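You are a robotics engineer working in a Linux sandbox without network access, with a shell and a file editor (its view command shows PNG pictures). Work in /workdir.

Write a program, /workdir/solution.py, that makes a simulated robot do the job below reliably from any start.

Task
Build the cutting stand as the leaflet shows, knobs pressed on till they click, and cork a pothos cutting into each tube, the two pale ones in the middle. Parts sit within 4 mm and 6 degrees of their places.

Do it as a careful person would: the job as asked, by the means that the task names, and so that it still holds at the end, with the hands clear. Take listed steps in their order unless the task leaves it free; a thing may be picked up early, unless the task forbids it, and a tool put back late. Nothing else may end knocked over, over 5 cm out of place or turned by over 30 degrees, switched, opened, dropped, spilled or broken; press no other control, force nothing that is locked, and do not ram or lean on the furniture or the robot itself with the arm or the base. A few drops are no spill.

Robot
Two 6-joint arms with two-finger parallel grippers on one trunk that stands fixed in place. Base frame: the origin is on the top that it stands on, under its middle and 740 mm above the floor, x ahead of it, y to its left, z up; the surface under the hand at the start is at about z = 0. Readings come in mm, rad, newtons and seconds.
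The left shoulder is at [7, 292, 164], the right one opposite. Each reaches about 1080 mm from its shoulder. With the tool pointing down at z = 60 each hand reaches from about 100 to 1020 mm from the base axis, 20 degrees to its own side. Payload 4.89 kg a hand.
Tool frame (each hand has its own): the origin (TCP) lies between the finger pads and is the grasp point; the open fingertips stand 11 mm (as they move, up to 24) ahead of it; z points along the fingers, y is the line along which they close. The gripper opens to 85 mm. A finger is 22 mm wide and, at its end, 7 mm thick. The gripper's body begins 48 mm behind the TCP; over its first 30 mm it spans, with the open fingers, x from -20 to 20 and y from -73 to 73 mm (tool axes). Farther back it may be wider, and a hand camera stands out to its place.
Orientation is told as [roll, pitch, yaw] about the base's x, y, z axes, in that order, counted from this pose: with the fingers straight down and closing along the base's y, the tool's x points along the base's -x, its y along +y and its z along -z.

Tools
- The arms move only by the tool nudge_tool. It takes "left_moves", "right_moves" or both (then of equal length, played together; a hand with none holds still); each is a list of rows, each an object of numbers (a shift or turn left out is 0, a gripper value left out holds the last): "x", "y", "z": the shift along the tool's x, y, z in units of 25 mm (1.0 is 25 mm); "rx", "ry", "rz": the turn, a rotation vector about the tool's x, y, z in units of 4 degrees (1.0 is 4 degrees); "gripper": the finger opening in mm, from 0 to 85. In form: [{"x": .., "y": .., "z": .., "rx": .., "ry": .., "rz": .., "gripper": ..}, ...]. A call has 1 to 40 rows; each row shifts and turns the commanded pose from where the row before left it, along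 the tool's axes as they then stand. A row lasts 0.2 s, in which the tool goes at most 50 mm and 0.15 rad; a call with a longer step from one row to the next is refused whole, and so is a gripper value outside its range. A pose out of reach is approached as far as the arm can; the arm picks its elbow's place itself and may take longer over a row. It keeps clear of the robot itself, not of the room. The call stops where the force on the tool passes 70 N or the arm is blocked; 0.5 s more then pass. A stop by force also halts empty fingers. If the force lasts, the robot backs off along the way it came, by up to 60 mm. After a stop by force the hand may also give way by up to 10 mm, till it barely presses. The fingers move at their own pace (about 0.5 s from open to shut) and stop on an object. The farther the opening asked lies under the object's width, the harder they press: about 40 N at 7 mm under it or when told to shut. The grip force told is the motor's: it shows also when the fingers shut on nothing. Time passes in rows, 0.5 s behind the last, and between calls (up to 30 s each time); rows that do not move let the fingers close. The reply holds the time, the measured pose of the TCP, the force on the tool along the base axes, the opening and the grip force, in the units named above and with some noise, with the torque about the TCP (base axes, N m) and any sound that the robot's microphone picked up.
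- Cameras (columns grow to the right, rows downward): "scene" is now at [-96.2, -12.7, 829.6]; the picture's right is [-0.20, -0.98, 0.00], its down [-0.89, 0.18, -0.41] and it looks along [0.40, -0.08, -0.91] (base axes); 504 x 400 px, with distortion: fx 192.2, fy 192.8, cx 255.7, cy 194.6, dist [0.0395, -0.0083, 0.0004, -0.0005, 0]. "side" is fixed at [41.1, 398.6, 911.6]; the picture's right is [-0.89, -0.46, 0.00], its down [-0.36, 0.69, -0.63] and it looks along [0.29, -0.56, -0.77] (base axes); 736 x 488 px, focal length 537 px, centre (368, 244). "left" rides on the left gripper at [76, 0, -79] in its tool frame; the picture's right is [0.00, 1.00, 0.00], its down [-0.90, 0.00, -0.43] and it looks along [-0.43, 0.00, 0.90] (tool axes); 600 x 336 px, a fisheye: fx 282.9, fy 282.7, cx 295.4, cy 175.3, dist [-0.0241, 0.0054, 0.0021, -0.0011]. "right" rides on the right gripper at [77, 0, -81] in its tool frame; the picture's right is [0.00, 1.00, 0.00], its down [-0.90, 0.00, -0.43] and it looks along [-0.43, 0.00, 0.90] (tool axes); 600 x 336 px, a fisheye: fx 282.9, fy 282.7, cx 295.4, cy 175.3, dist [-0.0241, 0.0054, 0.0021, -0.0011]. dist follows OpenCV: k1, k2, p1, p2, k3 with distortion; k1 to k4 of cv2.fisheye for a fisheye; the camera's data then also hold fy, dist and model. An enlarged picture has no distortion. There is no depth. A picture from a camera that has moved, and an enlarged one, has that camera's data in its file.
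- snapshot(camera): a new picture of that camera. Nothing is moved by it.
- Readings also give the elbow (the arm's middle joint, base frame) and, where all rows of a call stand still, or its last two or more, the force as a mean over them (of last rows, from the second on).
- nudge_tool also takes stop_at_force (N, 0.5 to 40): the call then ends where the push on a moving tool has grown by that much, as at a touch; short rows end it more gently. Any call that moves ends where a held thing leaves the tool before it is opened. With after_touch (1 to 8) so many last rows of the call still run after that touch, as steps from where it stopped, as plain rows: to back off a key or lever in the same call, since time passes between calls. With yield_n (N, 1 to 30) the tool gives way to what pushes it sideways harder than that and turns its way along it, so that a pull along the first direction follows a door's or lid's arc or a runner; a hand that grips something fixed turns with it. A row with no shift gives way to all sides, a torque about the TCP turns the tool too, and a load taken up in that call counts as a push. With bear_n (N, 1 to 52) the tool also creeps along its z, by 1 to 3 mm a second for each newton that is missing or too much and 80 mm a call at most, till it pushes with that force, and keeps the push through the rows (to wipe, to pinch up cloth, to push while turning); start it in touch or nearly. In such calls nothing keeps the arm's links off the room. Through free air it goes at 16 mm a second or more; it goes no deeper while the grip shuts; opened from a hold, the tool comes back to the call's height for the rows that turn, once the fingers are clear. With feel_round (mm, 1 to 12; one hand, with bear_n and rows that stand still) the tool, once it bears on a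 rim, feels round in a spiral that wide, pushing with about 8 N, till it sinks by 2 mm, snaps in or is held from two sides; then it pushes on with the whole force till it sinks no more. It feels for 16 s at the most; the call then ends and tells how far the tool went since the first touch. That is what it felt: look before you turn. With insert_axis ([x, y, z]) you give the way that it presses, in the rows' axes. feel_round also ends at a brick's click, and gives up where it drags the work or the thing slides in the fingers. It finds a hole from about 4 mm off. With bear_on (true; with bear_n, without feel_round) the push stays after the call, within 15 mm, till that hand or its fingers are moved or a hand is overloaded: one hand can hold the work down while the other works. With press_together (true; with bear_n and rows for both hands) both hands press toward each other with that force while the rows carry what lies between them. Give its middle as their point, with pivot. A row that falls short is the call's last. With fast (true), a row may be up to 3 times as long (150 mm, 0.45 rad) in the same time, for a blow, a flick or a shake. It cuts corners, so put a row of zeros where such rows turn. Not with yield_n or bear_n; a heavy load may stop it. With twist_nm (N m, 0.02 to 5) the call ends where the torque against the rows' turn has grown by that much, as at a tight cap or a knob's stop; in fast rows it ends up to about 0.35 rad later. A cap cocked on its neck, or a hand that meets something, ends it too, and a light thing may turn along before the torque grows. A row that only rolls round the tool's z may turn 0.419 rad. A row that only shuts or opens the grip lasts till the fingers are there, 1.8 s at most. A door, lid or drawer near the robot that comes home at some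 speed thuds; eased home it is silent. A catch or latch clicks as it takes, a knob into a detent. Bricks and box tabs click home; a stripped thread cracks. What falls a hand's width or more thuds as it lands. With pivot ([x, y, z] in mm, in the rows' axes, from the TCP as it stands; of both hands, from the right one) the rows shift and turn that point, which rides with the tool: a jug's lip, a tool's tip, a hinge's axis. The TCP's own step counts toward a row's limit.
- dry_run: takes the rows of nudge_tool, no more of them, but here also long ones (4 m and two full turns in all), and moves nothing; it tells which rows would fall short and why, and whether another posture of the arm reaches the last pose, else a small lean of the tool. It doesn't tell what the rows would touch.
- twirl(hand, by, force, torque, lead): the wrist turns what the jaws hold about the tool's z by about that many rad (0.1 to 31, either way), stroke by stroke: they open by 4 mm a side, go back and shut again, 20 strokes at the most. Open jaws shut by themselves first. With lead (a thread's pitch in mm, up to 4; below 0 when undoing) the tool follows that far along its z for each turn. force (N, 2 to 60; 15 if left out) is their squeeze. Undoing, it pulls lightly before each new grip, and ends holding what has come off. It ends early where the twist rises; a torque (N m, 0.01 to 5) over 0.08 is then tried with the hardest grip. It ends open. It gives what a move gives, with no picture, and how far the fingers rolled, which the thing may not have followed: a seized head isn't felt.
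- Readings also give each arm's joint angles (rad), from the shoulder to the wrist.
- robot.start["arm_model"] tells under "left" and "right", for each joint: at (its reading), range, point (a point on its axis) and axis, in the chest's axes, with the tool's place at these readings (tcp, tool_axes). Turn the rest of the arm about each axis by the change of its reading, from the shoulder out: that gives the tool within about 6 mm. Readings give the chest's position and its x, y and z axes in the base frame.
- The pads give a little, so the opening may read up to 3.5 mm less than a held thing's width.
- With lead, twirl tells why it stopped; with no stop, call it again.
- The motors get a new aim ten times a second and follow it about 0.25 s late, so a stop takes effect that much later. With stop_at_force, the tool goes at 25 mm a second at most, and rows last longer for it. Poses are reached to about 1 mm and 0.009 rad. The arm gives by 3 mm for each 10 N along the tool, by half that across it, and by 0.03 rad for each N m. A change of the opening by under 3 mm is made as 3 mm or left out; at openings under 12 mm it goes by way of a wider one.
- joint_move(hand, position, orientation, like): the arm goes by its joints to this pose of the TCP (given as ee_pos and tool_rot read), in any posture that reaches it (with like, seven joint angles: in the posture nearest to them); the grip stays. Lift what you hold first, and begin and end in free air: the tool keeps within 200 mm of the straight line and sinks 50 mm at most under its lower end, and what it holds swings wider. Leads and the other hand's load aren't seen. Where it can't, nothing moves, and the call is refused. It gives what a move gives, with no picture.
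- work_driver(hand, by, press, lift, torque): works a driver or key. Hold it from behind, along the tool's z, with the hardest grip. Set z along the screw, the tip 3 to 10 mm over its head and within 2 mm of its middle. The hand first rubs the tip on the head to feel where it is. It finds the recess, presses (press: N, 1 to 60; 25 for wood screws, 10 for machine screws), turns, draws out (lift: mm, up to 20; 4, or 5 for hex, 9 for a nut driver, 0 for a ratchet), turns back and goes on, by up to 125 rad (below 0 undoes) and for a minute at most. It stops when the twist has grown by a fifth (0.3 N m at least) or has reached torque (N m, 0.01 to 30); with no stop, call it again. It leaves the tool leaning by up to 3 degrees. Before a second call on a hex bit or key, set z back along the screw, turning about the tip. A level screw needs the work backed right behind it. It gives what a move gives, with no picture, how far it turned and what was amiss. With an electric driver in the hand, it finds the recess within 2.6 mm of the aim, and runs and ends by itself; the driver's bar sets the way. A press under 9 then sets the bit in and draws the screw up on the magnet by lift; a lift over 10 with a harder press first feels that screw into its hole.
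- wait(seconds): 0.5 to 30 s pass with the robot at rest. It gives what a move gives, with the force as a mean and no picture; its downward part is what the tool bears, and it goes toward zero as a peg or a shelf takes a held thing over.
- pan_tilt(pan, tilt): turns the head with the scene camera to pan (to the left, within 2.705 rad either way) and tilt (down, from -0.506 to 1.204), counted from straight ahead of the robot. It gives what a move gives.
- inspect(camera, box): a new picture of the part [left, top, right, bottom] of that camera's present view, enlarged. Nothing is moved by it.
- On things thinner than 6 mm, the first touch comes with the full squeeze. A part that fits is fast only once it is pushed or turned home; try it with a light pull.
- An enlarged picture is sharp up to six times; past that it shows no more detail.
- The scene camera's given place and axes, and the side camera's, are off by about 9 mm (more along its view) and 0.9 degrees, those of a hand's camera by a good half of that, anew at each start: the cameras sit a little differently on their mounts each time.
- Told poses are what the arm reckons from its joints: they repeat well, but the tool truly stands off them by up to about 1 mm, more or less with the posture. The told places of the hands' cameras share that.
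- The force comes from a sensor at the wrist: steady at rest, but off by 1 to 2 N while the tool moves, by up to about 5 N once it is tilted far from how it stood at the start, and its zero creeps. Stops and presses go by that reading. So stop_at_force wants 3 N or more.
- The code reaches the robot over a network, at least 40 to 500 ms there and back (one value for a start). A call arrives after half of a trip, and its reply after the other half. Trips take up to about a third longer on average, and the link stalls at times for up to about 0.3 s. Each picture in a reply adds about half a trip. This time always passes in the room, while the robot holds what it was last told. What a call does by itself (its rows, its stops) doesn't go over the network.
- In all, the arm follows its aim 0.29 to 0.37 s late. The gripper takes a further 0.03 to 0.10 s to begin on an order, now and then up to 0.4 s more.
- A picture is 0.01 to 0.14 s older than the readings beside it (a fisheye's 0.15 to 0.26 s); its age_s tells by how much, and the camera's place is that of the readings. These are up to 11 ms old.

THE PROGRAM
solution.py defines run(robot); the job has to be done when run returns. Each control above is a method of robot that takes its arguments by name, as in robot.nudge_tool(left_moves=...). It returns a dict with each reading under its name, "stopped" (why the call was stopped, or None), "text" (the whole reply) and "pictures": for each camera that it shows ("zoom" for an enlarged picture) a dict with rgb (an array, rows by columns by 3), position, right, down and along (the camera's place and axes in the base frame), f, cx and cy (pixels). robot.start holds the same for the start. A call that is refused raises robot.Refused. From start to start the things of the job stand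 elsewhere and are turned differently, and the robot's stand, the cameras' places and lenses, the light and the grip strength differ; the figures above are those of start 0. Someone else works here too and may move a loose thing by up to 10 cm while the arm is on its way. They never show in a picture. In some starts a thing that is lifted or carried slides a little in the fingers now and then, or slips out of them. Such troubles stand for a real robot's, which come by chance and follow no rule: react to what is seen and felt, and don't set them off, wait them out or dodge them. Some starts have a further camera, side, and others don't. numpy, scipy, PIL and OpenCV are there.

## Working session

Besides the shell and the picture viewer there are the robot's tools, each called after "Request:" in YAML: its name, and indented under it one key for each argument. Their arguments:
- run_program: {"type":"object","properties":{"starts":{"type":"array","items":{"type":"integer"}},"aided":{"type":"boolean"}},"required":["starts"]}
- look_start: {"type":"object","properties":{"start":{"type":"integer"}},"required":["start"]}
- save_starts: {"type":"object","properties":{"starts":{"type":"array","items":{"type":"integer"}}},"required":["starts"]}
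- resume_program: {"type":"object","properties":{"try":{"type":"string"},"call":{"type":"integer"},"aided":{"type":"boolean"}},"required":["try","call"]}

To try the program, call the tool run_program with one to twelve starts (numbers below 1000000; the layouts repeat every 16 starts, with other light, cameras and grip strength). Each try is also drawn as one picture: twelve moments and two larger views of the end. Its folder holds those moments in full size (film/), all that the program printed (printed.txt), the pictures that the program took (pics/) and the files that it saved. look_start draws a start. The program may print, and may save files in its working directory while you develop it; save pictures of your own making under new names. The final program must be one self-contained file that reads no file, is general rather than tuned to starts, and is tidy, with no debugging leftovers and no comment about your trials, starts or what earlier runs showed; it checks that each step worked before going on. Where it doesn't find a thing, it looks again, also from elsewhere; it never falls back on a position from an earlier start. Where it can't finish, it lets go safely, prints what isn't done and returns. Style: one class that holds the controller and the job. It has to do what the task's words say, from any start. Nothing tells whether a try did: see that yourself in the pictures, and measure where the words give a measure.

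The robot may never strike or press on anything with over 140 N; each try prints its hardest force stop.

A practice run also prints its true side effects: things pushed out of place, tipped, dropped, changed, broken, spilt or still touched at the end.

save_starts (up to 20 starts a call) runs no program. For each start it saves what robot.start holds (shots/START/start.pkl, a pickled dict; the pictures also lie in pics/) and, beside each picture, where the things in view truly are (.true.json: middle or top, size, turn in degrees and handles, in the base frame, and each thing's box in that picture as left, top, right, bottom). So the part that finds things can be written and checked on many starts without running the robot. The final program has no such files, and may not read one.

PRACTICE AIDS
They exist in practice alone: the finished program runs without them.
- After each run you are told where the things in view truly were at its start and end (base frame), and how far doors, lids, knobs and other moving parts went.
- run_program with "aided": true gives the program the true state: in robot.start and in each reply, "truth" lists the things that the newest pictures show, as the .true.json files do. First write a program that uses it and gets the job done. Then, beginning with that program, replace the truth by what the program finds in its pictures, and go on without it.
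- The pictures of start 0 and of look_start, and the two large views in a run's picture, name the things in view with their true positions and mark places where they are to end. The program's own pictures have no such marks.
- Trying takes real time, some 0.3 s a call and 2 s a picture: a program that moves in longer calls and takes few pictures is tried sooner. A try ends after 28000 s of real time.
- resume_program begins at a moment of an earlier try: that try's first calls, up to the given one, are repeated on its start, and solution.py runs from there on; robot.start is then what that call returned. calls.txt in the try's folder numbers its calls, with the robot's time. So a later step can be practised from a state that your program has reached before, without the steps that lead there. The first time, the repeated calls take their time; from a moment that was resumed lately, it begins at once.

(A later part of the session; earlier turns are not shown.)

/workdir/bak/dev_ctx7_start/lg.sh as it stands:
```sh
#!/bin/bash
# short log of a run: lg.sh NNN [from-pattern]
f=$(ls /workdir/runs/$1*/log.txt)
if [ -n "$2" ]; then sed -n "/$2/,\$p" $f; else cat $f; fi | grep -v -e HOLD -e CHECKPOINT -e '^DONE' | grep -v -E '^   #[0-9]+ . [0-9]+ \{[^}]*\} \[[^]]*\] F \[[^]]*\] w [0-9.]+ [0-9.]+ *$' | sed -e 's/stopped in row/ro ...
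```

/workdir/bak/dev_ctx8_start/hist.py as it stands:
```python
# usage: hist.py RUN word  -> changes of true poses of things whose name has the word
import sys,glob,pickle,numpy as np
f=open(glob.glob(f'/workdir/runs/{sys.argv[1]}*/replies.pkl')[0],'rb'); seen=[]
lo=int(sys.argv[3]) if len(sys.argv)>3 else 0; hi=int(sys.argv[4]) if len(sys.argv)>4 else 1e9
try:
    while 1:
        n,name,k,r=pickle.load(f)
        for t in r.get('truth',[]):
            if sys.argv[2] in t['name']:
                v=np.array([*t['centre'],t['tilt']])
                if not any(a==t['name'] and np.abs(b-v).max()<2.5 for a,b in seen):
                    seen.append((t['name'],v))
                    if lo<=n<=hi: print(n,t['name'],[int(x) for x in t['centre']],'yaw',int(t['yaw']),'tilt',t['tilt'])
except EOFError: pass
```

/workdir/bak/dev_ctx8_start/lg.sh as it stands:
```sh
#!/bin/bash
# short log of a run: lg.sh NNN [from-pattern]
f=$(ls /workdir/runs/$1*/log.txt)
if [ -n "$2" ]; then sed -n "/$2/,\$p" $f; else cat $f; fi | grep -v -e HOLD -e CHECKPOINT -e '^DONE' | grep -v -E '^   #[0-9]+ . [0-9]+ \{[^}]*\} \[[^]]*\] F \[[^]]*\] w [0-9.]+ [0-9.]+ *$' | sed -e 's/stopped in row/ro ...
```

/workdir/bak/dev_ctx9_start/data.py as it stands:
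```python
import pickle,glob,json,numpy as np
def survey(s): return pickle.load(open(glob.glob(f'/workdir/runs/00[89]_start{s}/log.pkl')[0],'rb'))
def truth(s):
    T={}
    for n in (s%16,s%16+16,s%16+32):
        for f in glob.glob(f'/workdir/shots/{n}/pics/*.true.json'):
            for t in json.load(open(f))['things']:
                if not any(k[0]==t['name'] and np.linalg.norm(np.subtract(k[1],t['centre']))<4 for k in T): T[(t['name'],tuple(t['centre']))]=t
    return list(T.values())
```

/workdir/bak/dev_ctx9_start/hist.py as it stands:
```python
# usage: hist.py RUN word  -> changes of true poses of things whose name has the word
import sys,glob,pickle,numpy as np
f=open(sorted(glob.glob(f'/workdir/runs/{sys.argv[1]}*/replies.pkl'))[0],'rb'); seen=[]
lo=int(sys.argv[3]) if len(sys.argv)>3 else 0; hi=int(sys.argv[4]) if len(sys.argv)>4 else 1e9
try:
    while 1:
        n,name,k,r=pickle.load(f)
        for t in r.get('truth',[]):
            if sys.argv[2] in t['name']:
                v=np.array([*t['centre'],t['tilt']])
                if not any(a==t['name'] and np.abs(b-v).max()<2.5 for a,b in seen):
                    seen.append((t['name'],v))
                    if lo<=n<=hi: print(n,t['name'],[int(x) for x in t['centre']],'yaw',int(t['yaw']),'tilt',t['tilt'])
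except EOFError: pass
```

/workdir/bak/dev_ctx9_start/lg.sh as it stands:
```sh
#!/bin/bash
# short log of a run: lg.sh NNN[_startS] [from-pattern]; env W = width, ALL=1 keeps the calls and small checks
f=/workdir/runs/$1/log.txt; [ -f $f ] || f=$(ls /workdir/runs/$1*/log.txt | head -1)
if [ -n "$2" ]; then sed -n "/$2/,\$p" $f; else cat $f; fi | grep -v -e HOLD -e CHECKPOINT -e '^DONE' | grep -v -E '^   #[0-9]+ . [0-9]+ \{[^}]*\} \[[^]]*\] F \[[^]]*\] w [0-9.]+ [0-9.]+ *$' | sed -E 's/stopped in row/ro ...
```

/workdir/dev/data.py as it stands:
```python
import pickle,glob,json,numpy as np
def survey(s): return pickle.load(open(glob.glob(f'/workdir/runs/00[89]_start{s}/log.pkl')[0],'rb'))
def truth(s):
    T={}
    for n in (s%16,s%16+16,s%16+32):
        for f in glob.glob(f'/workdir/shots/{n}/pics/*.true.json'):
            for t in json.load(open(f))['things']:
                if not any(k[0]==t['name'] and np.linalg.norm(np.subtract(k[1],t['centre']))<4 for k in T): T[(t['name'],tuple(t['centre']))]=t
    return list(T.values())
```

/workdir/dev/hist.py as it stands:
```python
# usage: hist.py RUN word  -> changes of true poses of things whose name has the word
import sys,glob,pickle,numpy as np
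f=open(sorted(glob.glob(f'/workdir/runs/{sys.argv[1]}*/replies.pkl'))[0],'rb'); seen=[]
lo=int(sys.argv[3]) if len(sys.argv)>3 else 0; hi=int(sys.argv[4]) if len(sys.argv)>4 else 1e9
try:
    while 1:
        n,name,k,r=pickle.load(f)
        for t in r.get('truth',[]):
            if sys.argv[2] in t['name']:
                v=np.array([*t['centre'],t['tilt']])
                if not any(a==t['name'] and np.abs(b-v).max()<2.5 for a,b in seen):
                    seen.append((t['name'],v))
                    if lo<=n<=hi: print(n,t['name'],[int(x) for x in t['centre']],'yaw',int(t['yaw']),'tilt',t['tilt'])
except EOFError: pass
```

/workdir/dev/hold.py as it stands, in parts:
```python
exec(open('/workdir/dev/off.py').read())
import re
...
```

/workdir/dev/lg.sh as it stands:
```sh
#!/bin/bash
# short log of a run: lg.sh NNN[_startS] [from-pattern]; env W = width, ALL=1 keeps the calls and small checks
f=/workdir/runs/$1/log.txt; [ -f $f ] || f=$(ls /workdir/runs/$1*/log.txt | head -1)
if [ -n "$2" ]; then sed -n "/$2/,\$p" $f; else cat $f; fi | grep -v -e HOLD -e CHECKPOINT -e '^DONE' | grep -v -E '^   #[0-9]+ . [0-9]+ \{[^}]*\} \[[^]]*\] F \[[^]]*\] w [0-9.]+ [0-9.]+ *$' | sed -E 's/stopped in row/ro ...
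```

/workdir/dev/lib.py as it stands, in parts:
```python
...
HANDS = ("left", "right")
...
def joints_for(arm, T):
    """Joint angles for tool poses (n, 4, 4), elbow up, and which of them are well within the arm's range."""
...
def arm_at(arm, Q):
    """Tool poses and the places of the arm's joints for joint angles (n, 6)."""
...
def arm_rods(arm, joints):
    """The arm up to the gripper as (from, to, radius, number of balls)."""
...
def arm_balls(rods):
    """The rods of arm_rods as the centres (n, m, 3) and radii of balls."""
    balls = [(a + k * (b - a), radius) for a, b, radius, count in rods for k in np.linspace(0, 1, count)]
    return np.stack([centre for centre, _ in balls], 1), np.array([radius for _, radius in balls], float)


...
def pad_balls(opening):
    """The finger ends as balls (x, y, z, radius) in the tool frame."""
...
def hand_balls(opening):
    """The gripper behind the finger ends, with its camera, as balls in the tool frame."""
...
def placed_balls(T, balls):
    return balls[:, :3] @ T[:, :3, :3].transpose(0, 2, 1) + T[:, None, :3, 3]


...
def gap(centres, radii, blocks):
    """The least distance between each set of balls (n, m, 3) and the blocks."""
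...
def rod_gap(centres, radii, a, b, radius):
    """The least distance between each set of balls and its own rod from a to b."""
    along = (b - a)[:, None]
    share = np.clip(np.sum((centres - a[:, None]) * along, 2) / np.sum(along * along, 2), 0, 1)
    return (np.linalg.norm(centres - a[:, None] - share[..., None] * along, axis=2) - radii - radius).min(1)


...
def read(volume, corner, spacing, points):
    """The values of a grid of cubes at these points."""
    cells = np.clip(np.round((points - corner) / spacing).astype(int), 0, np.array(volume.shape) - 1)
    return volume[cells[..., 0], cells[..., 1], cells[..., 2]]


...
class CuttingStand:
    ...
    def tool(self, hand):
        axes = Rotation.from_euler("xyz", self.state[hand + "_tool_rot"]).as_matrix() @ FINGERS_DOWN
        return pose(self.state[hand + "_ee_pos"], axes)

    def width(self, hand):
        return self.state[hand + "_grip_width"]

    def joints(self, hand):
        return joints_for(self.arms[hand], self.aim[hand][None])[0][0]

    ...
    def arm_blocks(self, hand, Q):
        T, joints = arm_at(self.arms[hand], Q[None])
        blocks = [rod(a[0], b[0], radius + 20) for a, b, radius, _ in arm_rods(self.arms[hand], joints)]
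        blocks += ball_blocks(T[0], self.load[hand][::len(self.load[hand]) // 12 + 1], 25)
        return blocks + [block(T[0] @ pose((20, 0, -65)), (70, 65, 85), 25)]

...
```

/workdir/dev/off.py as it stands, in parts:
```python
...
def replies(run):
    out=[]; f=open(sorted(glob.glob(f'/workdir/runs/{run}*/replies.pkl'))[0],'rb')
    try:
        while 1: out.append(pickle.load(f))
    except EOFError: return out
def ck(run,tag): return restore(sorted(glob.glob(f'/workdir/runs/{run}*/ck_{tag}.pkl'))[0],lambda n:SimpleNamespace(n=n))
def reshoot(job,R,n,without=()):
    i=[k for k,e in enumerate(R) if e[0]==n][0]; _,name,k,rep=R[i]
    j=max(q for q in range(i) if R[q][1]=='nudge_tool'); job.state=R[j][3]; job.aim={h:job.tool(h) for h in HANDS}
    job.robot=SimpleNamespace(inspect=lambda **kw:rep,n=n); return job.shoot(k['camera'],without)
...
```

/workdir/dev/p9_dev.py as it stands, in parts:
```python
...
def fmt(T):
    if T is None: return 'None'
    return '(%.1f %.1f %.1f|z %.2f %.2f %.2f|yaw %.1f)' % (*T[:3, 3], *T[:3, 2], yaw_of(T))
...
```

```bash
cd /workdir; dev/lg.sh 038_start23 | cut -c1-190 | head -170
```

```text
 holder first (301.0 -271.0 0.0|z 0.00 0.00 1.00)
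 discover upright [(0.98, '(465.1 85.5 9.0|z 0.05 1.00 0.00)'), (0.92, '(472.2 -9.8 9.0|z -0.10 -0.99 0.00)'), (0.31, '(-2.1 -582.6 18.0|z -1.00 0.05 0.00)'), (0.3, '(175
 discover knob [(0.88, '(185.8 357.2 0.0|z 0.00 0.00 1.00)'), (0.78, '(239.1 354.8 0.0|z 0.00 0.00 1.00)'), (0.29, '(404.6 -238.9 0.0|z 0.00 0.00 1.00)')]
 heights [(0.11, 0), (0.13, 8), (0.14, 13)]
 heights [(0.1, 0), (0.11, 6), (0.09, 14)]
 heights [(0.07, 0), (0.11, 8), (0.09, 13)]
 heights [(0.21, -1), (0.16, 7), (0.16, 13)]
 discover c[(0.9, '(126.2 83.5 18.4|z -0.91 0.42 0.00)'), (0.86, '(200.2 -110.4 22.3|z 0.88 -0.48 -0.07)'), (0.83, '(451.0 -338.8 13.4|z -0.68 -0.72 0.10)'), (0.5, '(401.
 * holder 0 (305.4 -262.1 0.0|z 0.00 0.00 1.00) 
 * rack 1 (387.5 281.4 0.0|z 0.00 0.00 1.00) 
 * plinth 2 (334.6 18.4 0.0|z 0.00 0.00 1.00) 
 * rail 7 (166.8 71.0 0.0|z 0.00 0.00 1.00) 
 * upright 8 (465.1 85.5 9.0|z 0.05 1.00 0.00) 
 * upright 9 (472.2 -9.8 9.0|z -0.10 -0.99 0.00) 
 * knob 10 (185.8 357.2 0.0|z 0.00 0.00 1.00) 
 * knob 11 (239.1 354.8 0.0|z 0.00 0.00 1.00) 
 * c12 dark (126.2 83.5 18.4|z -0.91 0.42 0.00) 
 * c13 pale (200.2 -110.4 22.3|z 0.88 -0.48 -0.07) 
 * c14 dark (451.0 -338.8 13.4|z -0.68 -0.72 0.10) 
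 * c15 pale (401.8 -223.1 102.0|z -0.11 0.15 0.98) holder 0
 examine c13 (155.6 -189.1 13.6|z 1.00 0.05 0.07) 0.86 [90.9 74.6]
ASIDE c13 1.49
 reach c13 left w 27 49 tilt 78 (165.4 -188.6 27.3|z -0.14 -0.01 -0.99) score 1.49 [ 0. 0. 60.]
 set down c13 (120.0 -140.0 17.0|z -0.70 0.70 0.12)
 examine c12 (127.2 83.7 18.7|z -0.91 0.42 0.01) 0.89 [1. 0.7]
ASIDE c12 0.21
 reach c12 left w 27 49 tilt 120 (125.7 80.5 32.0|z -0.37 0.42 -0.83) score 0.21 [ 0. 0. 60.]
 SLIP c12
 examine c12 (127.6 83.5 20.8|z -0.91 0.41 -0.02) 0.87 [2.2 1.9]
ASIDE c12 0.32
 reach c12 left w 27 49 tilt 120 (125.0 81.4 32.0|z -0.35 0.40 -0.84) score 0.32 [ 0. 0. 60.]
 examine c12 (127.6 83.1 21.0|z -0.91 0.41 -0.02) 0.88 [0.5 0.3]
ASIDE c12 0.37
 reach c12 right w 27 49 tilt 120 (124.9 81.0 32.2|z -0.35 0.40 -0.85) score 0.37 [ 0. 0. 60.]
 #116 r 1 {} [124.4, 81.4, 32.5] F [-0.6, 0.2, 0.0] w 25.2 4.2 row 1 (right hand): the held thing left the tool; 
 #117 r 2 {} [124.4, 81.4, 32.5] F [-0.4, 0.4, 0.0] w 24.8 8.0 row 2 (right hand): the held thing left the tool; 
 #118 r 1 {} [124.5, 81.4, 32.5] F [-0.4, 0.3, -0.4] w 24.8 4.2 row 1 (right hand): the held thing left the tool; 
 set down c12 (570.0 -350.0 17.0|z 0.99 0.00 0.12)
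STEP 0
 examine upright 9 (472.6 -9.4 9.0|z -0.10 -1.00 0.00) 0.94 [0.5 0.2]
 reach upright 9 left w 36 58 tilt 72 (466.9 -67.3 28.0|z 0.03 0.31 -0.95) score 1.8 [ 0. 0. 60.]
 #136 l 5 {} [465.9, -66.4, 87.7] F [-0.9, 0.7, -1.5] w 27.5 0.2 row 5 (left hand): the held thing left the tool; 
 SLIP upright 9
 examine upright 9 (473.1 -6.5 9.0|z -0.11 -0.99 0.00) 0.91 [2.9 0.5]
 reach upright 9 left w 36 58 tilt 72 (466.9 -64.4 28.0|z 0.03 0.31 -0.95) score 1.87 [ 0. 0. 60.]
 bias [-0.5 0.4 0.6]
 seated upright 9 1 0.97 [ 0.6 0.5 -0.8 -0.3 -0.2 0.1]
STEP 1
 examine upright 8 (465.3 85.3 9.0|z 0.05 1.00 0.00) 0.89 [0.3 0. ]
ASIDE upright 8 1.76
 reach upright 8 right w 36 58 tilt 72 (468.4 143.4 28.0|z -0.02 -0.31 -0.95) score 1.76 [ 0. 0. 60.]
 set down upright 8 (450.0 40.0 9.0|z 0.00 1.00 0.00)
 examine upright 8 (449.4 41.3 9.0|z -0.01 1.00 0.00) 0.96 [1.4 0.3]
 reach upright 8 right w 36 58 tilt 60 (449.1 104.3 28.1|z 0.00 -0.50 -0.87) score 3.74 [ 0. 0. 60.]
 bias [ 0.2 -0.6 -0.2]
 seated upright 8 1 0.84 [-0.3 -0.2 0.1 0.1 0. 0.1]
 examine rail 7 (167.3 67.1 0.0|z 0.00 0.00 1.00) 0.99 [3.9 0.1]
 reach rail 7 right w 46 68 tilt 0 (167.3 67.1 24.3|z 0.00 0.00 -1.00) score 4.0 [ 0. 0. 60.]
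 bias [-0.5 -0.1 0.7]
 seated rail 7 1 0.83 [-0.9 0.1 0.4 -0.1 -0.1 0.1]
 examine knob 11 (240.0 354.6 -0.0|z 0.00 0.00 1.00) 0.81 [1. 0.1]
 bias [1.4 0. 0.6]
 examine knob 10 (186.5 356.9 -0.0|z 0.00 0.00 1.00) 0.76 [0.8 0. ]
 #252 l 5 {} [186.5, 347.0, 93.4] F [-1.9, 0.6, -2.4] w 15.6 0.1 row 5 (left hand): the held thing left the tool; 
 SLIP knob 10
 examine knob 10 (186.5 356.9 -0.0|z 0.00 0.00 1.00) 0.0 [0. 0.]
 FORGET knob 10 [186. 357. -0.]
 discover knob [(0.86, '(108.6 345.9 0.0|z 0.00 0.00 1.00)'), (0.23, '(100.1 337.2 28.0|z 0.00 0.00 1.00)'), (0.13, '(126.3 359.4 28.0|z 0.00 0.00 1.00)'), (0.11, '(133.2
 examine knob 22 (108.9 346.1 -0.0|z 0.00 0.00 1.00) 0.79 [0.3 0. ]
 grasp failed
 examine knob 22 (108.9 346.2 -0.0|z 0.00 0.00 1.00) 0.83 [0.1 0. ]
 grasp failed
 examine knob 22 (109.0 346.3 -0.0|z 0.00 0.00 1.00) 0.78 [0.2 0.1]
 grasp failed
 examine knob 22 (108.9 346.2 -0.0|z 0.00 0.00 1.00) 0.77 [0.1 0.1]
 grasp failed
 examine knob 22 (109.0 346.5 -0.0|z 0.00 0.00 1.00) 0.77 [0.2 0.1]
 grasp failed
 examine knob 22 (108.9 346.3 -0.0|z 0.00 0.00 1.00) 0.76 [0.2 0. ]
 grasp failed
 examine knob 22 (108.8 346.3 -0.0|z 0.00 0.00 1.00) 0.76 [0.1 0. ]
 grasp failed
 examine knob 22 (108.8 346.1 -0.0|z 0.00 0.00 1.00) 0.85 [0.1 0. ]
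 grasp failed
 examine knob 22 (108.9 346.4 -0.0|z 0.00 0.00 1.00) 0.74 [0.3 0.1]
 grasp failed
 examine knob 22 (108.9 346.1 -0.0|z 0.00 0.00 1.00) 0.84 [0.3 0.1]
 grasp failed
 examine knob 22 (108.8 346.2 -0.0|z 0.00 0.00 1.00) 0.79 [0.1 0. ]
ASIDE knob 22 None
RAKE knob 22 -2.02 [-79. -45. 0.] [29. 18. 12.]
 examine knob 22 (86.3 334.1 -0.0|z 0.00 0.00 1.00) 0.04 [1.2 0. ]
 FORGET knob 22 [ 86. 333. -0.]
 discover knob [(0.78, '(108.6 346.0 0.0|z 0.00 0.00 1.00)'), (0.1, '(104.6 329.2 28.0|z 0.00 0.00 1.00)'), (0.07, '(50.2 345.7 28.0|z 0.00 0.00 1.00)'), (0.06, '(104.9 3
real 949
```

```bash
cd /workdir; cat > /tmp/a.py <<'E'
exec(open('/workdir/dev/off.py').read())
R=replies('038_start23')
for e in R:
    if 250<=e[0]<=275 and e[1]=='nudge_tool':
        t=e[3]['text']
        print(e[0], list(e[2].keys()), np.round(e[3]['left_ee_pos']), np.round(e[3]['left_joint angles'],2), t[:420].replace('\n',' | ') if 'reach' in t else '')
print(R[0][3].keys())
E
python /tmp/a.py; cat dev/p3_parts.py | sed -n 90,191p
```

```text
250 ['left_moves'] [186. 347.  33.] [ 0.52 -0.22  0.    2.75  2.13  2.16  2.22] 
252 ['left_moves'] [186. 347.  93.] [ 0.53 -0.45  0.    2.64  1.79  2.16  2.23] 
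253 ['left_moves'] [186. 347.  93.] [ 0.53 -0.45  0.    2.65  1.79  2.16  2.23] 
254 ['left_moves'] [186. 347. 144.] [ 0.53 -0.56  0.    2.54  1.57  2.16  2.23] 
255 ['left_moves'] [194. 325.  95.] [ 0.22 -0.74  0.    2.68  1.82  1.87  2.55] 
257 ['left_moves'] [236. 384.  82.] [-0.53 -0.21  0.    2.47  1.55  1.63 -0.59] 
259 ['left_moves'] [120. 282. 132.] [ 1.09 -0.42  0.    2.5   1.55  2.1   0.61] 
261 ['left_moves'] [133. 292.  80.] [ 0.64 -0.2   0.    2.5   1.59  1.89  0.04] 
263 ['left_moves'] [241. 381.  88.] [-0.54  0.12  0.    2.32  1.34  1.6   1.31] 
265 ['left_moves'] [107. 274.  65.] [ 1.02 -0.04  0.    2.47  1.63  1.98  2.77] 
267 ['left_moves'] [107. 274.  65.] [ 1.02 -0.04  0.    2.47  1.63  1.99  2.76] 
268 ['left_moves'] [130. 310.  70.] [ 0.54 -0.3   0.    2.58  1.65  1.89  2.74] 
270 ['left_moves', 'stop_at_force'] [124. 318.  57.] [ 0.52 -0.3   0.    2.62  1.7   1.9   2.72] time_s: 691.9 | left_ee_pos: [124.3, 318.5, 57.2] | left_tool_rot: [0.002, -0.698, 2.091] | left_wrist_force: [-1.6, -0.8, -4.0] | left_torque: [0.42, -0.07, -0.15] | left_grip_width: 46.4 | left_finger_force: 0.1 | left_joint angles: [0.524, -0.3, 0.0, 2.625, 1.698, 1.899, 2.721] | left_elbow: [-51.9, 477.1, 569.9] | left hand out of reach, approached as far as the arm can: row 4 (row 4: the arm would meet the robot's body; short by 
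271 ['left_moves'] [126. 317.  58.] [ 0.52 -0.3   0.    2.62  1.7   1.9   2.72] 
272 ['left_moves'] [126. 317.  58.] [ 0.52 -0.3   0.    2.62  1.7   1.9   2.72] 
273 ['left_moves'] [140. 290.  95.] [ 0.58 -0.29  0.    2.48  1.56  1.86  2.77] 
274 ['left_moves'] [133. 294.  79.] [ 0.64 -0.2   0.    2.5   1.6   1.89  0.04] 
dict_keys(['stopped', 'text', 'time_s', 'left_ee_pos', 'left_tool_rot', 'left_wrist_force', 'left_torque', 'left_grip_width', 'left_finger_force', 'left_joint angles', 'left_elbow', 'right_ee_pos', 'right_tool_rot', 'right_wrist_force', 'right_torque', 'right_grip_width', 'right_finger_force', 'right_joint angles', 'right_elbow', "left joints allow a turn about the tool's z of", 'chest position', 'chest axes', 'head pan, tilt', 'truth', 'pictures'])


def grasp_set(width, rolls, tilt, point, past, cost, far_camera=0.0, spares=(11, 4.5)):
    """Ways to take a part across this width, each from all the rolls about the part's z.

    The tool leans by tilt from the part's -z and its fingertips end so far past the point. Having the camera on
    the part's upper side costs far_camera, and opening the fingers by little costs something too.
    """
    toward, ways = turn(Y, -tilt) @ -Z, []
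    for side, spare in itertools.product((1, -1), spares):
        G = pose(point + (past - fingertip(width)) * toward, np.column_stack([np.cross(side * Y, toward), side * Y, toward]))
        ways.append(SimpleNamespace(poses=np.stack([flat_pose(0, 0, 0, roll) @ G for roll in rolls]), width=width,
                                    opening=width + 2 * spare, cost=cost + far_camera * (side < 0) + 0.3 * (spare < 8)))
    return ways


def round_grasps(width, top):
    """Ways to take the last 18 mm of a round part."""
    options = ((0, 13, 0), (20, 9.5, 0.2), (40, 7.5, 0.5), (60, 7, 0.8), (75, 8, 0.9), (90, 9.5, 1))
    return [way for tilt, past, cost in options for way in grasp_set(width, ALL_ROUND, tilt, (top - 5) * Z, past, cost, 0.2)]


def pushes(opening):
    """The way in which nearly shut fingers come down behind the origin, to push it along x; each pose has its cost."""
    slants, poses, costs = [(0, 0), *itertools.product((20, 38, 55), range(0, 360, 90))], [], []
    for (lean, heading), yaw, back, under in itertools.product(slants, range(0, 360, 90), (16, 22, 29, 38, 52), (8.5, 3)):
        T = pose(-back * X, turn(Z, heading) @ turn(Y, lean) @ turn(Z, yaw) @ FINGERS_DOWN) @ pose(-fingertip(opening) * Z)
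        poses.append(shifted(T, -(under + lowest(T[None], pad_balls(opening))) * Z))
        costs.append(back / 50 + 0.3 * (under < 5))
    return SimpleNamespace(poses=np.stack(poses), cost=np.array(costs), width=opening, opening=opening)


def filling(solids):
    """Balls that fill the solids."""
    balls = []
    for solid in solids:
        low, high = solid.min(0), solid.max(0)
        radius = (high - low).min() / 2
        rows = [np.linspace(a + radius, b - radius, int(np.ceil((b - a) / radius / 2 - 0.01))) for a, b in zip(low, high)]
        balls += [(*centre, radius) for centre in itertools.product(*rows)]
    return np.array(balls)


def cutting_blocks(T):
    """Cork, plug, stem, stalks and leaves; a cutting that lies has its widest leaves spread level."""
    rods = ((6, 9.5, 13.5), (-6, -4, 9.2), (-86, -13, 2.5), (16, 40, 5), (60, 73, 23 + 9 * ramp(T[2, 2], 0.3, 0.6)))
    return [rod(carry(T, a * Z), carry(T, b * Z), radius) for a, b, radius in rods]


def kind(shape, count=1, grasps=(), rolls=(0, 180), entry=0, closing=(), balls=None, rests=None):
    """A sort of thing: how many there are, how it is taken, and by which turns about its z it looks the same.

    entry is how deep it goes into its seat; the fingers close on it in steps, so far under its width.
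    """
    return SimpleNamespace(shape=shape, count=count, grasps=grasps, entry=entry, closing=closing,
                           rolls=np.stack([flat_pose(0, 0, 0, roll) for roll in rolls]),
                           rests=rests or [rest.pose for rest in shape.rests],
                           balls=filling(shape.solids) if balls is None else np.array(balls, float))


ALL_ROUND = range(0, 360, 15)
UPRIGHT_GRASPS = [
    way for tilt, cost in ((50, 0.2), (60, 0), (72, 0), (90, 0.1)) for height, extra in ((52, 0), (66, 0.1))
    for width, rolls, half in ((36, (0, 180), 9), (18, (90, 270), 14))
    for way in grasp_set(width, rolls, tilt, height * Z, half - 2.5 - 11 * np.cos(np.radians(tilt)), cost + extra, 0.6)]
RAIL_GRASPS = [
    way for tilt in (0, 15, 30) for x in (0, -16, 16, -66, 66)
    for way in grasp_set(46, (0, 180), tilt, (x, 0, 2.5 + 11 * np.sin(np.radians(tilt))), 0, tilt / 60 + abs(x) / 80)]
HOLDER_GRASPS = [
    way for tilt in (0, 25) for x in (0, -72, 72, -132, 132)
    for way in grasp_set(44, (0, 180), tilt, (x, 0, 88 + 11 * np.sin(np.radians(tilt))), 0, tilt / 60 + abs(x) / 200)]
CUTTING_GRASPS = [
    way for tilt, cost in ((55, 0.5), (62, 0.1), (68, 0), (78, 0), (90, 0.1), (105, 0.6), (120, 0.7), (135, 0.8), (150, 0.9))
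    for past, shallow in ((10.5, 0), (8, 0.1), (4.5, 0.8))
    for way in grasp_set(27, ALL_ROUND, tilt, 8 * Z, past, cost + shallow, 0.5)]
# Where a cork's head rests on a board, the fingers take it higher up.
CUTTING_GRASPS += [way for tilt, height, past, cost in ((90, 12.7, 9, 0.5), (80, 14, 8, 0.7), (68, 14.5, 6.5, 0.9))
                   for way in grasp_set(27, ALL_ROUND, tilt, height * Z, past, cost, 0.3)]
PUSHES = pushes(3)
COLUMN = np.array([(0, 0, 0, 22), (0, 0, 45, 40), (0, 0, 90, 65), (0, 0, 170, 60)], float)  # a hand from above, at any turn
CUTTING_BALLS = [(0, 0, 7.5, 13.5), (0, 0, -6, 9), (0, 0, 26, 6), (0, 0, 48, 16), (0, 0, 68, 23),
                 *((0, 0, z, 2.5) for z in range(-86, -15, 7))]

KINDS = {
    "plinth": kind(PLINTH), "rack": kind(RACK),
    "holder": kind(HOLDER, 1, HOLDER_GRASPS, closing=[5], balls=[
        (x, y, z, 5) for x in range(-145, 146, 29) for y, z in ((-30, 5), (30, 5), (-17, 97), (17, 97))]
        + [(x, y, z, 5) for x in (-145, 145) for y in (-17, 0, 17) for z in (5, 30, 60)]),
    "upright": kind(UPRIGHT, 2, UPRIGHT_GRASPS, entry=16, closing=[8]),
    "rail": kind(RAIL, 1, RAIL_GRASPS, entry=26, closing=[8]),
    "knob": kind(KNOB, 2, round_grasps(24, 24) + grasp_set(24, ALL_ROUND, 135, 7 * Z, 5, 1.5), ALL_ROUND,
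                 entry=11, closing=[8], rests=[np.eye(4), pose(12 * Z, turn(Y, 90))]),
    "tube": kind(TUBE, 4, round_grasps(25, 145), ALL_ROUND, entry=118, closing=[5], rests=[pose(12.5 * Z, turn(Y, 90))]),
    # A cork is soft: the fingers stop at the first step at which they feel it.
    "cutting": kind(CORK, 4, CUTTING_GRASPS, ALL_ROUND, entry=88, closing=[-6, -3, 0.2, 3.5], balls=CUTTING_BALLS,
                    rests=[pose(17 * Z, turn(Y, 83)), pose(48 * Z, turn(Y, 112))]),
}

# The leaflet's steps: the sort of part, its seat on the plinth and, of a cutting, its shade.
STEPS = ([("upright", pose((x, 0, 28)), None) for x in POSTS[::-1]] + [("rail", pose(113 * Z), None)]
         + [("knob", pose((x, 0, 128)), None) for x in POSTS] + [("tube", pose((x, 0, 10)), None) for x in SOCKETS]
         + [("cutting", pose((x, 0, 155)), shade) for x, shade in zip(SOCKETS[::-1], ("dark", "pale", "pale", "dark"))])
```

```bash
cd /workdir; grep -l "out of reach" runs/0[23]*/log.txt | wc -l; grep -h "out of reach" runs/0[23]*/log.txt | cut -c1-260 | awk '{print}' | sed -E 's/F \[[^]]*\]//' | head -40; grep -c "out of reach" runs/03*/log.txt | grep -v ':0'
```

```text
1
   #270 l 10 {'stop_at_force': 10} [124.3, 318.5, 57.2]  w 46.4 0.1 left hand out of reach, approached as far as the arm can: row 4 (row 4: the arm would meet the robot's body; short by 4.0 mm and 0.0 rad)
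   #283 l 10 {'stop_at_force': 10} [125.6, 316.5, 38.8]  w 46.4 0.0 left hand out of reach, approached as far as the arm can: row 7 (row 7: the arm would meet the robot's body; short by 5.0 mm and 0.0 rad)
   #296 l 10 {'stop_at_force': 10} [124.6, 317.9, 56.6]  w 46.4 0.0 left hand out of reach, approached as far as the arm can: row 4 (row 4: the arm would meet the robot's body; short by 3.0 mm and 0.0 rad)
   #309 l 10 {'stop_at_force': 10} [125.6, 315.7, 38.8]  w 46.4 0.1 left hand out of reach, approached as far as the arm can: row 7 (row 7: the arm would meet the robot's body; short by 5.0 mm and 0.0 rad)
   #322 l 11 {'stop_at_force': 10} [126.0, 316.8, 39.2]  w 46.4 0.0 left hand out of reach, approached as far as the arm can: row 7 (row 7: the arm would meet the robot's body; short by 5.0 mm and 0.0 rad)
   #335 l 11 {'stop_at_force': 10} [124.9, 318.8, 56.5]  w 46.4 0.1 left hand out of reach, approached as far as the arm can: row 5 (row 5: the arm would meet the robot's body; short by 5.0 mm and 0.0 rad)
   #348 l 10 {'stop_at_force': 10} [124.1, 316.9, 59.5]  w 46.4 0.1 left hand out of reach, approached as far as the arm can: row 3 (row 3: the arm would meet the robot's body; short by 3.0 mm and 0.0 rad)
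   #361 l 10 {'stop_at_force': 10} [125.8, 316.9, 38.5]  w 46.4 0.1 left hand out of reach, approached as far as the arm can: row 6 (row 6: the arm would meet the robot's body; short by 3.0 mm and 0.0 rad)
   #374 l 10 {'stop_at_force': 10} [126.1, 315.9, 39.9]  w 46.4 0.0 left hand out of reach, approached as far as the arm can: row 6 (row 6: the arm would meet the robot's body; short by 3.0 mm and 0.0 rad)
   #387 l 11 {'stop_at_force': 10} [124.9, 318.1, 58.3]  w 46.4 0.0 left hand out of reach, approached as far as the arm can: row 5 (row 5: the arm would meet the robot's body; short by 5.0 mm and 0.0 rad)
   #400 l 10 {'stop_at_force': 10} [153.8, 335.4, 54.4]  w 3.6 0.0 left hand out of reach, approached as far as the arm can: row 5 (row 5: the arm would meet the robot's body; short by 5.0 mm and 0.0 rad)
   #401 l 24 {'stop_at_force': 4} [153.7, 335.4, 54.4]  w 3.6 0.1 left hand out of reach, approached as far as the arm can: row 1 (row 1: the arm would meet the robot's body; short by 4.0 mm and 0.0 rad)
runs/038_start23/log.txt:12
```

```bash
cd /workdir; cat > /tmp/a.py <<'E'
exec(open('/workdir/dev/off.py').read())
R=replies('038_start23'); job=ck('038_start23','s3')
arm=job.arms['left']; print(arm)
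for e in R:
    if e[1]=='nudge_tool' and 'out of reach' in e[3]['text']:
        job.state=e[3]; T=job.tool('left')[None]; Q=joints_for(arm,T)[0]; _,j=arm_at(arm,Q); rods=arm_rods(arm,j)
        op=min(job.width('left'),85)
        hb=hand_balls(op); pb=pad_balls(op); c,r=arm_balls(rods)
        foot=job.blocks['trunk'][4:6]
        g=lambda b,bl: gap(placed_balls(T,b).transpose(1,0,2),0*b[:1,3],bl)-b[:,3]
        gh=g(hb,foot); gp=g(pb,foot)
        out=[f'{e[0]} hand-foot {gh.min():.0f} ball {np.round(hb[gh.argmin()])} at {np.round(placed_balls(T,hb)[0,gh.argmin()]-arm.base)} pad {gp.min():.0f}']
        at=placed_balls(T,hb)
        out.append('hand-rods '+str([round(float(rod_gap(at,hb[:,3],a,b,rad)[0])) for a,b,rad,_ in rods[:4]]))
        out.append('wrist-rods '+str([round(float(rod_gap(c[:,-13:],r[-13:],a,b,rad)[0])) for a,b,rad,_ in rods[:2]]))
        out.append('wrist-foot %.0f'%gap(c[:,-13:],r[-13:],foot)[0])
        print(*out)
print(e[3]['text'])
E
python /tmp/a.py
```

```text
namespace(sign=-1, base=array([ 60. , 420. , 164.2]), limits=array([[-2.96706,  2.96706],
       [-1.65806,  1.95477],
       [ 0.03491,  2.86234],
       [-1.15192,  4.76475],
       [-2.96706,  2.96706],
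       [-3.05433,  3.05433]]), upper=np.float64(425.0456182284488), fore=np.float64(392.0290550456688), side=np.float64(133.99029), wrist=np.float64(99.96213999999996), tool=np.float64(242.10998))
270 hand-foot 958 ball [   0.    0. -118.   42.] at [ 102. -167.  -17.] pad 33 hand-rods [46, 66, 395, 82] wrist-rods [96, 90] wrist-foot 99
283 hand-foot 958 ball [   0.    0. -118.   42.] at [ 116. -192.  -66.] pad 29 hand-rods [69, 96, 352, 73] wrist-rods [144, 132] wrist-foot 153
296 hand-foot 958 ball [   0.    0. -118.   42.] at [ 103. -168.  -18.] pad 33 hand-rods [48, 68, 395, 82] wrist-rods [99, 91] wrist-foot 101
309 hand-foot 958 ball [   0.    0. -118.   42.] at [ 117. -193.  -67.] pad 30 hand-rods [70, 97, 352, 74] wrist-rods [145, 134] wrist-foot 155
322 hand-foot 958 ball [   0.    0. -118.   42.] at [ 117. -192.  -66.] pad 29 hand-rods [69, 96, 352, 73] wrist-rods [144, 132] wrist-foot 154
335 hand-foot 958 ball [   0.    0. -118.   42.] at [ 103. -167.  -18.] pad 32 hand-rods [47, 67, 395, 82] wrist-rods [97, 90] wrist-foot 99
348 hand-foot 958 ball [   0.    0. -118.   42.] at [ 102. -170.  -15.] pad 35 hand-rods [48, 68, 393, 82] wrist-rods [99, 93] wrist-foot 103
361 hand-foot 958 ball [   0.    0. -118.   42.] at [ 117. -192.  -67.] pad 29 hand-rods [69, 97, 352, 73] wrist-rods [144, 132] wrist-foot 154
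374 hand-foot 958 ball [   0.    0. -118.   42.] at [ 118. -192.  -66.] pad 30 hand-rods [70, 97, 351, 74] wrist-rods [145, 134] wrist-foot 156
387 hand-foot 958 ball [   0.    0. -118.   42.] at [ 103. -167.  -15.] pad 34 hand-rods [47, 66, 394, 82] wrist-rods [97, 90] wrist-foot 100
400 hand-foot 49 ball [  0. -26. -25.  10.] at [ 91. -80. -74.] pad 33 hand-rods [49, 74, 409, 77] wrist-rods [93, 81] wrist-foot 91
401 hand-foot 49 ball [  0. -26. -25.  10.] at [ 91. -80. -74.] pad 33 hand-rods [49, 74, 409, 77] wrist-rods [93, 81] wrist-foot 91
time_s: 1029.0
left_ee_pos: [296.6, 396.6, 577.5]
left_tool_rot: [0.0, -0.003, 0.501]
left_wrist_force: [-0.5, -0.3, -1.1]
left_torque: [0.03, -0.09, -0.01]
left_grip_width: 85.2
left_finger_force: 0.1
left_joint angles: [-0.499, -0.452, 0.0, 1.253, 0.803, 1.571, 0.002]
left_elbow: [-100.1, 325.0, 546.1]
right_ee_pos: [208.2, -233.7, 577.5]
right_tool_rot: [-0.001, 0.0, 0.297]
right_wrist_force: [0.2, 0.7, -0.1]
right_torque: [-0.11, 0.02, 0.01]
right_grip_width: 68.3
right_finger_force: 0.1
right_joint angles: [0.302, -0.449, 0.0, 1.251, 0.801, 1.573, 0.005]
right_elbow: [-117.9, -467.8, 547.2]
left joints allow a turn about the tool's z of: [2.967, -2.967]
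chest position: [0.0, 0.0, 164.2]
chest axes: [[1.0, 0.0, 0.0], [0.0, 1.0, 0.0], [0.0, 0.0, 1.0]]
head pan, tilt: [-0.065, 1.114]
```

```bash
cd /workdir; python dev/hist.py 038_start23 knob 240 270 | cut -c1-200 | head -20; W=230 ALL=1 dev/lg.sh 037_start21 "STEP 12" | head -40; grep -n -E "^   #44[3-9]" runs/037_start21/log.txt | cut -c1-260
```

```text
252 brass knob [109, 347, 12] yaw 98 tilt 0
STEP 12
 examine c12 (171.9 17.5 13.4|z -0.60 0.79 0.10) 0.89 [0.7 0.7]
 reach c12 right w 27 49 tilt 68 (164.8 26.8 26.9|z 0.17 -0.23 -0.96) score 3.15 [ 0. 0. 60.]
 in place 0.99
 #426 r 2 {} [164.2, 26.2, 27.3] F [-0.2, 0.0, 1.6] w 24.9 2.9 row 2 (right hand): the held thing left the tool; 
 track rail 7 0.19 [-0.21 0.07 -0.28]
 follow plinth 2 (357.5 37.6 0.0|z 0.00 0.00 1.00) 0.8 [0.6 0. ]
 track rail 7 0.25 [-0.17 0.04 -0.21]
 see hold 3 0.81 [ 0.1 0.2 -0.2 -0.1 0.3 0.3] [(0.81, 0), (0.65, 7), (0.37, 8), (0.01, 28), (0.02, 28), (0.01, 44), (0.03, 44), (0.04, 60), (0.14, 60), (0.01, 78), (0.11, 78)]
 bias [ 0.1 -0.4 -0.4]
 #447 r 19 {'stop_at_force': 4} [340.9, -64.4, 172.0] F [0.9, 0.5, 0.2] w 24.9 4.8 the right forearm leant on something, up to 41 N / hardest press of base, trunk or arm so far: 38 N / row 19 (right hand): FORCE
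 left to go 3.9 [-0.6 -0.2]
 #448 r 1 {} [340.9, -64.4, 173.0] F [1.2, 0.2, 0.8] w 48.7 0.1 hardest press of base, trunk or arm so far: 38 N
 heights [(0.6, 0), (0.6, 1), (0.0, 13)]
 corked 0.6 1.0 1.0
 seated c12 1 0.85 [-0. 0.8 0.2 0. 0. 0. ]
 heights [(0.8, 0), (0.8, 1), (0.36, 10)]
 corked 0.8 0.85 1.0
 seated c14 3 0.85 [-0.4 0.2 0.2 0. 0. 0. ]
 heights [(0.71, 0), (0.71, 1), (0.18, 12)]
 corked 0.71 0.75 1.0
 seated c15 3 0.77 [-0.7 0. -0.2 0. 0. 0. ]
 heights [(0.58, 0), (0.48, 1), (0.11, 12)]
 corked 0.58 0.68 1.0
 seated c13 3 0.69 [0.2 1. 0. 0. 0. 0. ]
 heights [(0.7, 0), (0.52, 2), (0.38, 13)]
 corked 0.7 0.91 1.0
 seated c12 3 0.85 [-0.8 -0.7 -0. 0. 0. 0. ]
real 1033
338:   #445 r 1 {'stop_at_force': 8} [341.6, -64.6, 263.7] F [1.4, 0.7, 1.2] w 24.4 1.6 
340:   #446 r 1 {'stop_at_force': 8} [341.7, -63.6, 260.0] F [0.6, 0.8, 0.8] w 24.4 2.4 
341:   #447 r 19 {'stop_at_force': 4} [340.9, -64.4, 172.0] F [0.9, 0.5, 0.2] w 24.9 4.8 the right forearm leant on something, up to 41 N / hardest press of base, trunk or arm so far: 38 N / stopped in row 19 (right hand): FORCE
343:   #448 r 1 {} [340.9, -64.4, 173.0] F [1.2, 0.2, 0.8] w 48.7 0.1 hardest press of base, trunk or arm so far: 38 N
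```

```bash
cd /workdir; cat dev/p9_dev.py
```

```text
# ---------------------------------------------------------------- DEV ONLY
import pickle, sys, time, os, json, traceback
LOG = None
def log(*a):
    LOG.write(' '.join(map(str, a)) + '\n'); LOG.flush()
def fmt(T):
    if T is None: return 'None'
    return '(%.1f %.1f %.1f|z %.2f %.2f %.2f|yaw %.1f)' % (*T[:3, 3], *T[:3, 2], yaw_of(T))
class Rec:
    chaos = None
    def __init__(s, robot, n0):
        s.r, s.n, s.start, s.Refused, s.out = robot, n0, robot.start, robot.Refused, open('replies.pkl', 'wb')
    def __getattr__(s, name):
        def call(**k):
            if name == 'nudge_tool' and s.chaos: s.chaos(k)
            rep = getattr(s.r, name)(**k); s.n += 1
            pickle.dump((s.n, name, k, rep), s.out); s.out.flush()
            if name == 'nudge_tool':
                h = 'left' if 'left_moves' in k else 'right'
                o = {a: b for a, b in k.items() if 'moves' not in a}
                if o or rep['stopped'] or 'sound' in rep['text'] or 'click' in rep['text'] or 'gripper' in k[h + '_moves'][0] and len(k[h + '_moves']) == 1:
                    extra = [l for l in rep['text'].split('\n') if not l.startswith(('left_', 'right_', 'time_s', 'chest', 'head pan')) and 'joints allow' not in l]
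                    log(f'   #{s.n}', h[0], len(k[h + '_moves']), o, rep[h + '_ee_pos'], 'F', rep[h + '_wrist_force'], 'w', rep[h + '_grip_width'], rep[h + '_finger_force'], ' / '.join(extra).replace("the force on the tool changed by as much as was asked; the commanded pose now lies on the row's line, as far along as the tool got", 'FORCE')[:330])
            return rep
        return call
def save_views(views, tag):
    pickle.dump([SimpleNamespace(**{**v.__dict__, 'rgb': v.rgb.astype('f2'), 'maps': {}}) for v in views], open(f'views_{tag}.pkl', 'wb'))
def load_views(path):
    V = pickle.load(open(path, 'rb'))
    for v in V: v.rgb = v.rgb.astype('f4')
    return V
def listing(job):
    for t in job.things:
        if t.sort != 'tube': log('  *', t.name, t.shade or '', fmt(t.T), t.on.name if t.on else '')
def checkpoint(job, tag):
    pickle.dump((job.robot.n, {k: (next(v) if k == 'numbers' else v) for k, v in job.__dict__.items() if k != 'robot' and not callable(v)}), open(f'ck_{tag}.pkl', 'wb'))
    log('CHECKPOINT', tag, 'call', job.robot.n, 't', job.state['time_s'])
def restore(path, robot):
    n, d = pickle.load(open(path, 'rb'))
    job = CuttingStand.__new__(CuttingStand); job.__dict__.update(d); job.robot = robot(n)
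    job.__dict__.setdefault('bumps', {h: [] for h in HANDS}); job.__dict__.setdefault('lost', []); job.__dict__.setdefault('holder_shift', np.zeros(3))
    job.last_seen = {k: v if isinstance(v := job.last_seen.get(k, []), list) else [v] for k in KINDS}
    job.numbers = itertools.count(job.numbers)
    for t in job.things: t.kind = KINDS[t.sort]
    return job
def run(robot):
    global LOG
    LOG = open('log.txt', 'w'); t0 = time.time()
    env = dict(globals()); env['robot'] = robot
    try:
        exec(compile(open('/workdir/dev/script.py').read(), 'script', 'exec'), env)
    except Exception:
        log(traceback.format_exc()); print(traceback.format_exc()[-900:])
    log('real', round(time.time() - t0))
def chaos(job, todo):
    # todo: {sort: [fraction of the travel at which the fingers open for a moment, or None, ...]}
    def hook(k):
        h = 'left' if 'left_moves' in k else 'right'; rows = k[h + '_moves']
        held = [t for t in job.things if t.T is None]
        if len(k) == 1 and len(rows) > 7 and len(job.load[h]) and held and todo.get(held[0].sort):
            f = todo[held[0].sort].pop(0)
            if f is not None:
                i = int(f * (len(rows) - 5)); log('  CHAOS', held[0].name, i, len(rows))
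                rows[i]['gripper'] = job.width(h) + 12; rows[i + 4]['gripper'] = job.opening[h]
    job.robot.chaos = hook
def go_on(job, done):
    # runs work() from a checkpoint after so many steps
    job.take_stock = lambda: None
    if done >= 0: job.clear_parts = lambda: None
    left = [max(done, 0)]; install = job.install
    def skip(*step):
        left[0] -= 1
        return left[0] >= 0 or install(*step)
    job.install = skip
    job.work()
```

```bash
cd /workdir; cat > /tmp/a.py <<'E'
exec(open('/workdir/dev/off.py').read())
R=replies('037_start21'); job=ck('037_start21','s11')
e=[e for e in R if e[0]==447][0]; job.state=e[3]; job.aim={h:job.tool(h) for h in HANDS}
print(e[3]['text'][-700:])
arm=job.arms['right']
T=job.tool('right')[None]; Q=joints_for(arm,T)[0]; print(np.round(Q,2),e[3]['right_joint angles'], e[3]['right_elbow']); _,j=arm_at(arm,Q); rods=arm_rods(arm,j)
print({k:np.round(v[0]) for k,v in vars(j).items()})
for i,(a,b,rad,n) in enumerate(rods):
    c=np.linspace(a[0],b[0],30)[None]
    res=[(round(float(gap(c,np.full(30,rad),bl)[0])),name) for name,bl in job.blocks.items()]
    res.append((round(float(gap(c,np.full(30,rad),job.arm_blocks('left',job.joints('left')))[0])),'left arm'))
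    print(i,np.round(a[0]),np.round(b[0]),rad,sorted(res)[:3])
print(job.blocks['walls'][0][0][:3,3]-[497,0,0],job.blocks['walls'][1][0][:3,3]+[0,497,0])
for t in e[3]['truth']: print(t['name'],t['centre'],t.get('size'))
E
python /tmp/a.py; ls runs/037_start21 runs/037_start21/film; tail -3 runs/037_start21/calls.txt
```

```text
[-0.004, -1.19, 0.227]
right_wrist_force: [0.9, 0.5, 0.2]
right_torque: [-0.03, 0.14, 0.06]
right_grip_width: 24.9
right_finger_force: 4.8
right_joint angles: [0.927, 0.384, 0.0, 2.564, 4.035, 2.213, 0.304]
right_elbow: [150.1, -288.0, 557.8]
right joints allow a turn about the tool's z of: [2.618, -3.316]
the right forearm leant on something, up to 41 N
chest position: [-0.0, -0.0, 163.9]
chest axes: [[1.0, 0.0, 0.0], [0.0, 1.0, 0.0], [0.0, 0.0, 1.0]]
head pan, tilt: [-0.086, 1.213]
hardest press of base, trunk or arm so far: 38 N
stopped in row 19 (right hand): the force on the tool changed by as much as was asked; the commanded pose now lies on the row's line, as far along as the tool got
[[0.93 0.38 2.56 4.03 2.22 0.3 ]] [0.927, 0.384, 0.0, 2.564, 4.035, 2.213, 0.304] [150.1, -288.0, 557.8]
{'side': array([-1.,  1.,  0.]), 'knee': array([ 155., -293.,  558.]), 'fore': array([ 201., -232.,  173.]), 'link': array([0., 0., 1.]), 'wrist': array([ 122., -114.,  262.]), 'z': array([ 1.,  0., -0.])}
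0 [   4. -378.  164.] [ -64. -327.  164.] 62 [(-54, 'trunk'), (102, 'top'), (1000, 'cutting 12')]
1 [ -50. -337.  164.] [  45. -210.  558.] 50 [(26, 'trunk'), (173, 'holder 0'), (196, 'walls')]
2 [  35. -203.  558.] [ 147. -287.  558.] 62 [(1000, 'cutting 12'), (1000, 'cutting 13'), (1000, 'cutting 14')]
3 [ 150. -288.  558.] [ 196. -227.  173.] 43 [(28, 'holder 0'), (126, 'trunk'), (1000, 'cutting 12')]
4 [ 213. -241.  173.] [  94. -151.  173.] 44 [(27, 'holder 0'), (129, 'top'), (1000, 'cutting 12')]
5 [  89. -158.  158.] [ 122. -114.  262.] 43 [(40, 'holder 0'), (96, 'trunk'), (1000, 'cutting 12')]
6 [ 105. -118.  269.] [190. -99. 234.] 42 [(1000, 'cutting 12'), (1000, 'cutting 13'), (1000, 'cutting 14')]
[717.   0.   0.] [   0. -586.    0.]
stand plinth [359.0, 38.0, 14.0] [360.0, 90.0, 28.0]
wooden upright [365.0, 193.0, 76.0] [18.0, 36.0, 127.0]
wooden upright [353.0, -117.0, 76.0] [18.0, 36.0, 127.0]
tube rail [358.0, 38.0, 121.0] [350.0, 46.0, 15.0]
glass tube [354.0, -61.0, 84.0] [25.0, 25.0, 145.0]
glass tube [357.0, 6.0, 83.0] [25.0, 25.0, 145.0]
glass tube [359.0, 70.0, 83.0] [25.0, 25.0, 145.0]
glass tube [362.0, 137.0, 83.0] [25.0, 25.0, 145.0]
dark pothos cutting [362.0, 137.0, 159.0] [61.0, 39.0, 189.0]
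pale pothos cutting [360.0, 65.0, 154.0] [50.0, 53.0, 179.0]
pale pothos cutting [356.0, 1.0, 154.0] [50.0, 53.0, 179.0]
dark pothos cutting [353.0, -62.0, 162.0] [61.0, 39.0, 189.0]
brass knob [365.0, 193.0, 140.0] [24.0, 24.0, 23.0]
brass knob [353.0, -117.0, 140.0] [24.0, 24.0, 23.0]
cutting holder [287.0, -237.0, 51.0] [70.0, 300.0, 102.0]
cutting stand leaflet [608.0, -23.0, 133.0] [420.0, 193.0, 265.0]
runs/037_start21:
calls.txt
ck_clear.pkl
ck_s0.pkl
ck_s1.pkl
ck_s10.pkl
ck_s11.pkl
ck_s12.pkl
ck_s2.pkl
ck_s3.pkl
ck_s4.pkl
ck_s5.pkl
ck_s6.pkl
ck_s7.pkl
ck_s8.pkl
ck_s9.pkl
ck_stock.pkl
film
film.png
log.txt
pics
printed.txt
replies.pkl
solution.py
views_survey.pkl

runs/037_start21/film:
00_0s.png
01_36s.png
02_71s.png
03_147s.png
04_197s.png
05_274s.png
06_343s.png
07_472s.png
08_589s.png
09_816s.png
10_955s.png
11_1083s.png
456 1079.1 s nudge_tool
457 1079.2 s inspect
458 1083.4 s nudge_tool
```

```bash
cd /workdir; cat >> /tmp/a.py <<'E'
print(fmt(job.holder.T), [ (t['yaw'],t['tilt']) for t in e[3]['truth'] if 'holder' in t['name']])
for n in range(443,450):
    for q in R:
        if q[0]==n: print(n,q[1],q[3]['time_s'] if 'time_s' in q[3] else '',[(t['centre'],t['yaw'],t['tilt']) for t in q[3].get('truth',[]) if 'holder' in t['name']])
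E
python /tmp/a.py | tail -8; python -c "
import cv2
a=cv2.imread('/workdir/runs/037_start21/film/10_955s.png'); print(a.shape)"
```

```text
(286.6 -236.7 0.0|z 0.00 0.00 1.00|yaw 168.6) [(-101.0, 0)]
443 inspect  [([287.0, -237.0, 51.0], -101.0, 0)]
444 nudge_tool 1048.3 [([287.0, -237.0, 51.0], -101.0, 0)]
445 nudge_tool 1049.2 [([287.0, -237.0, 51.0], -101.0, 0)]
446 nudge_tool 1050.1 [([287.0, -237.0, 51.0], -101.0, 0)]
447 nudge_tool 1054.6 [([287.0, -237.0, 51.0], -101.0, 0)]
448 nudge_tool 1055.7 [([287.0, -237.0, 51.0], -101.0, 0)]
449 nudge_tool 1057.2 [([287.0, -237.0, 51.0], -101.0, 0)]
(400, 640, 3)
```

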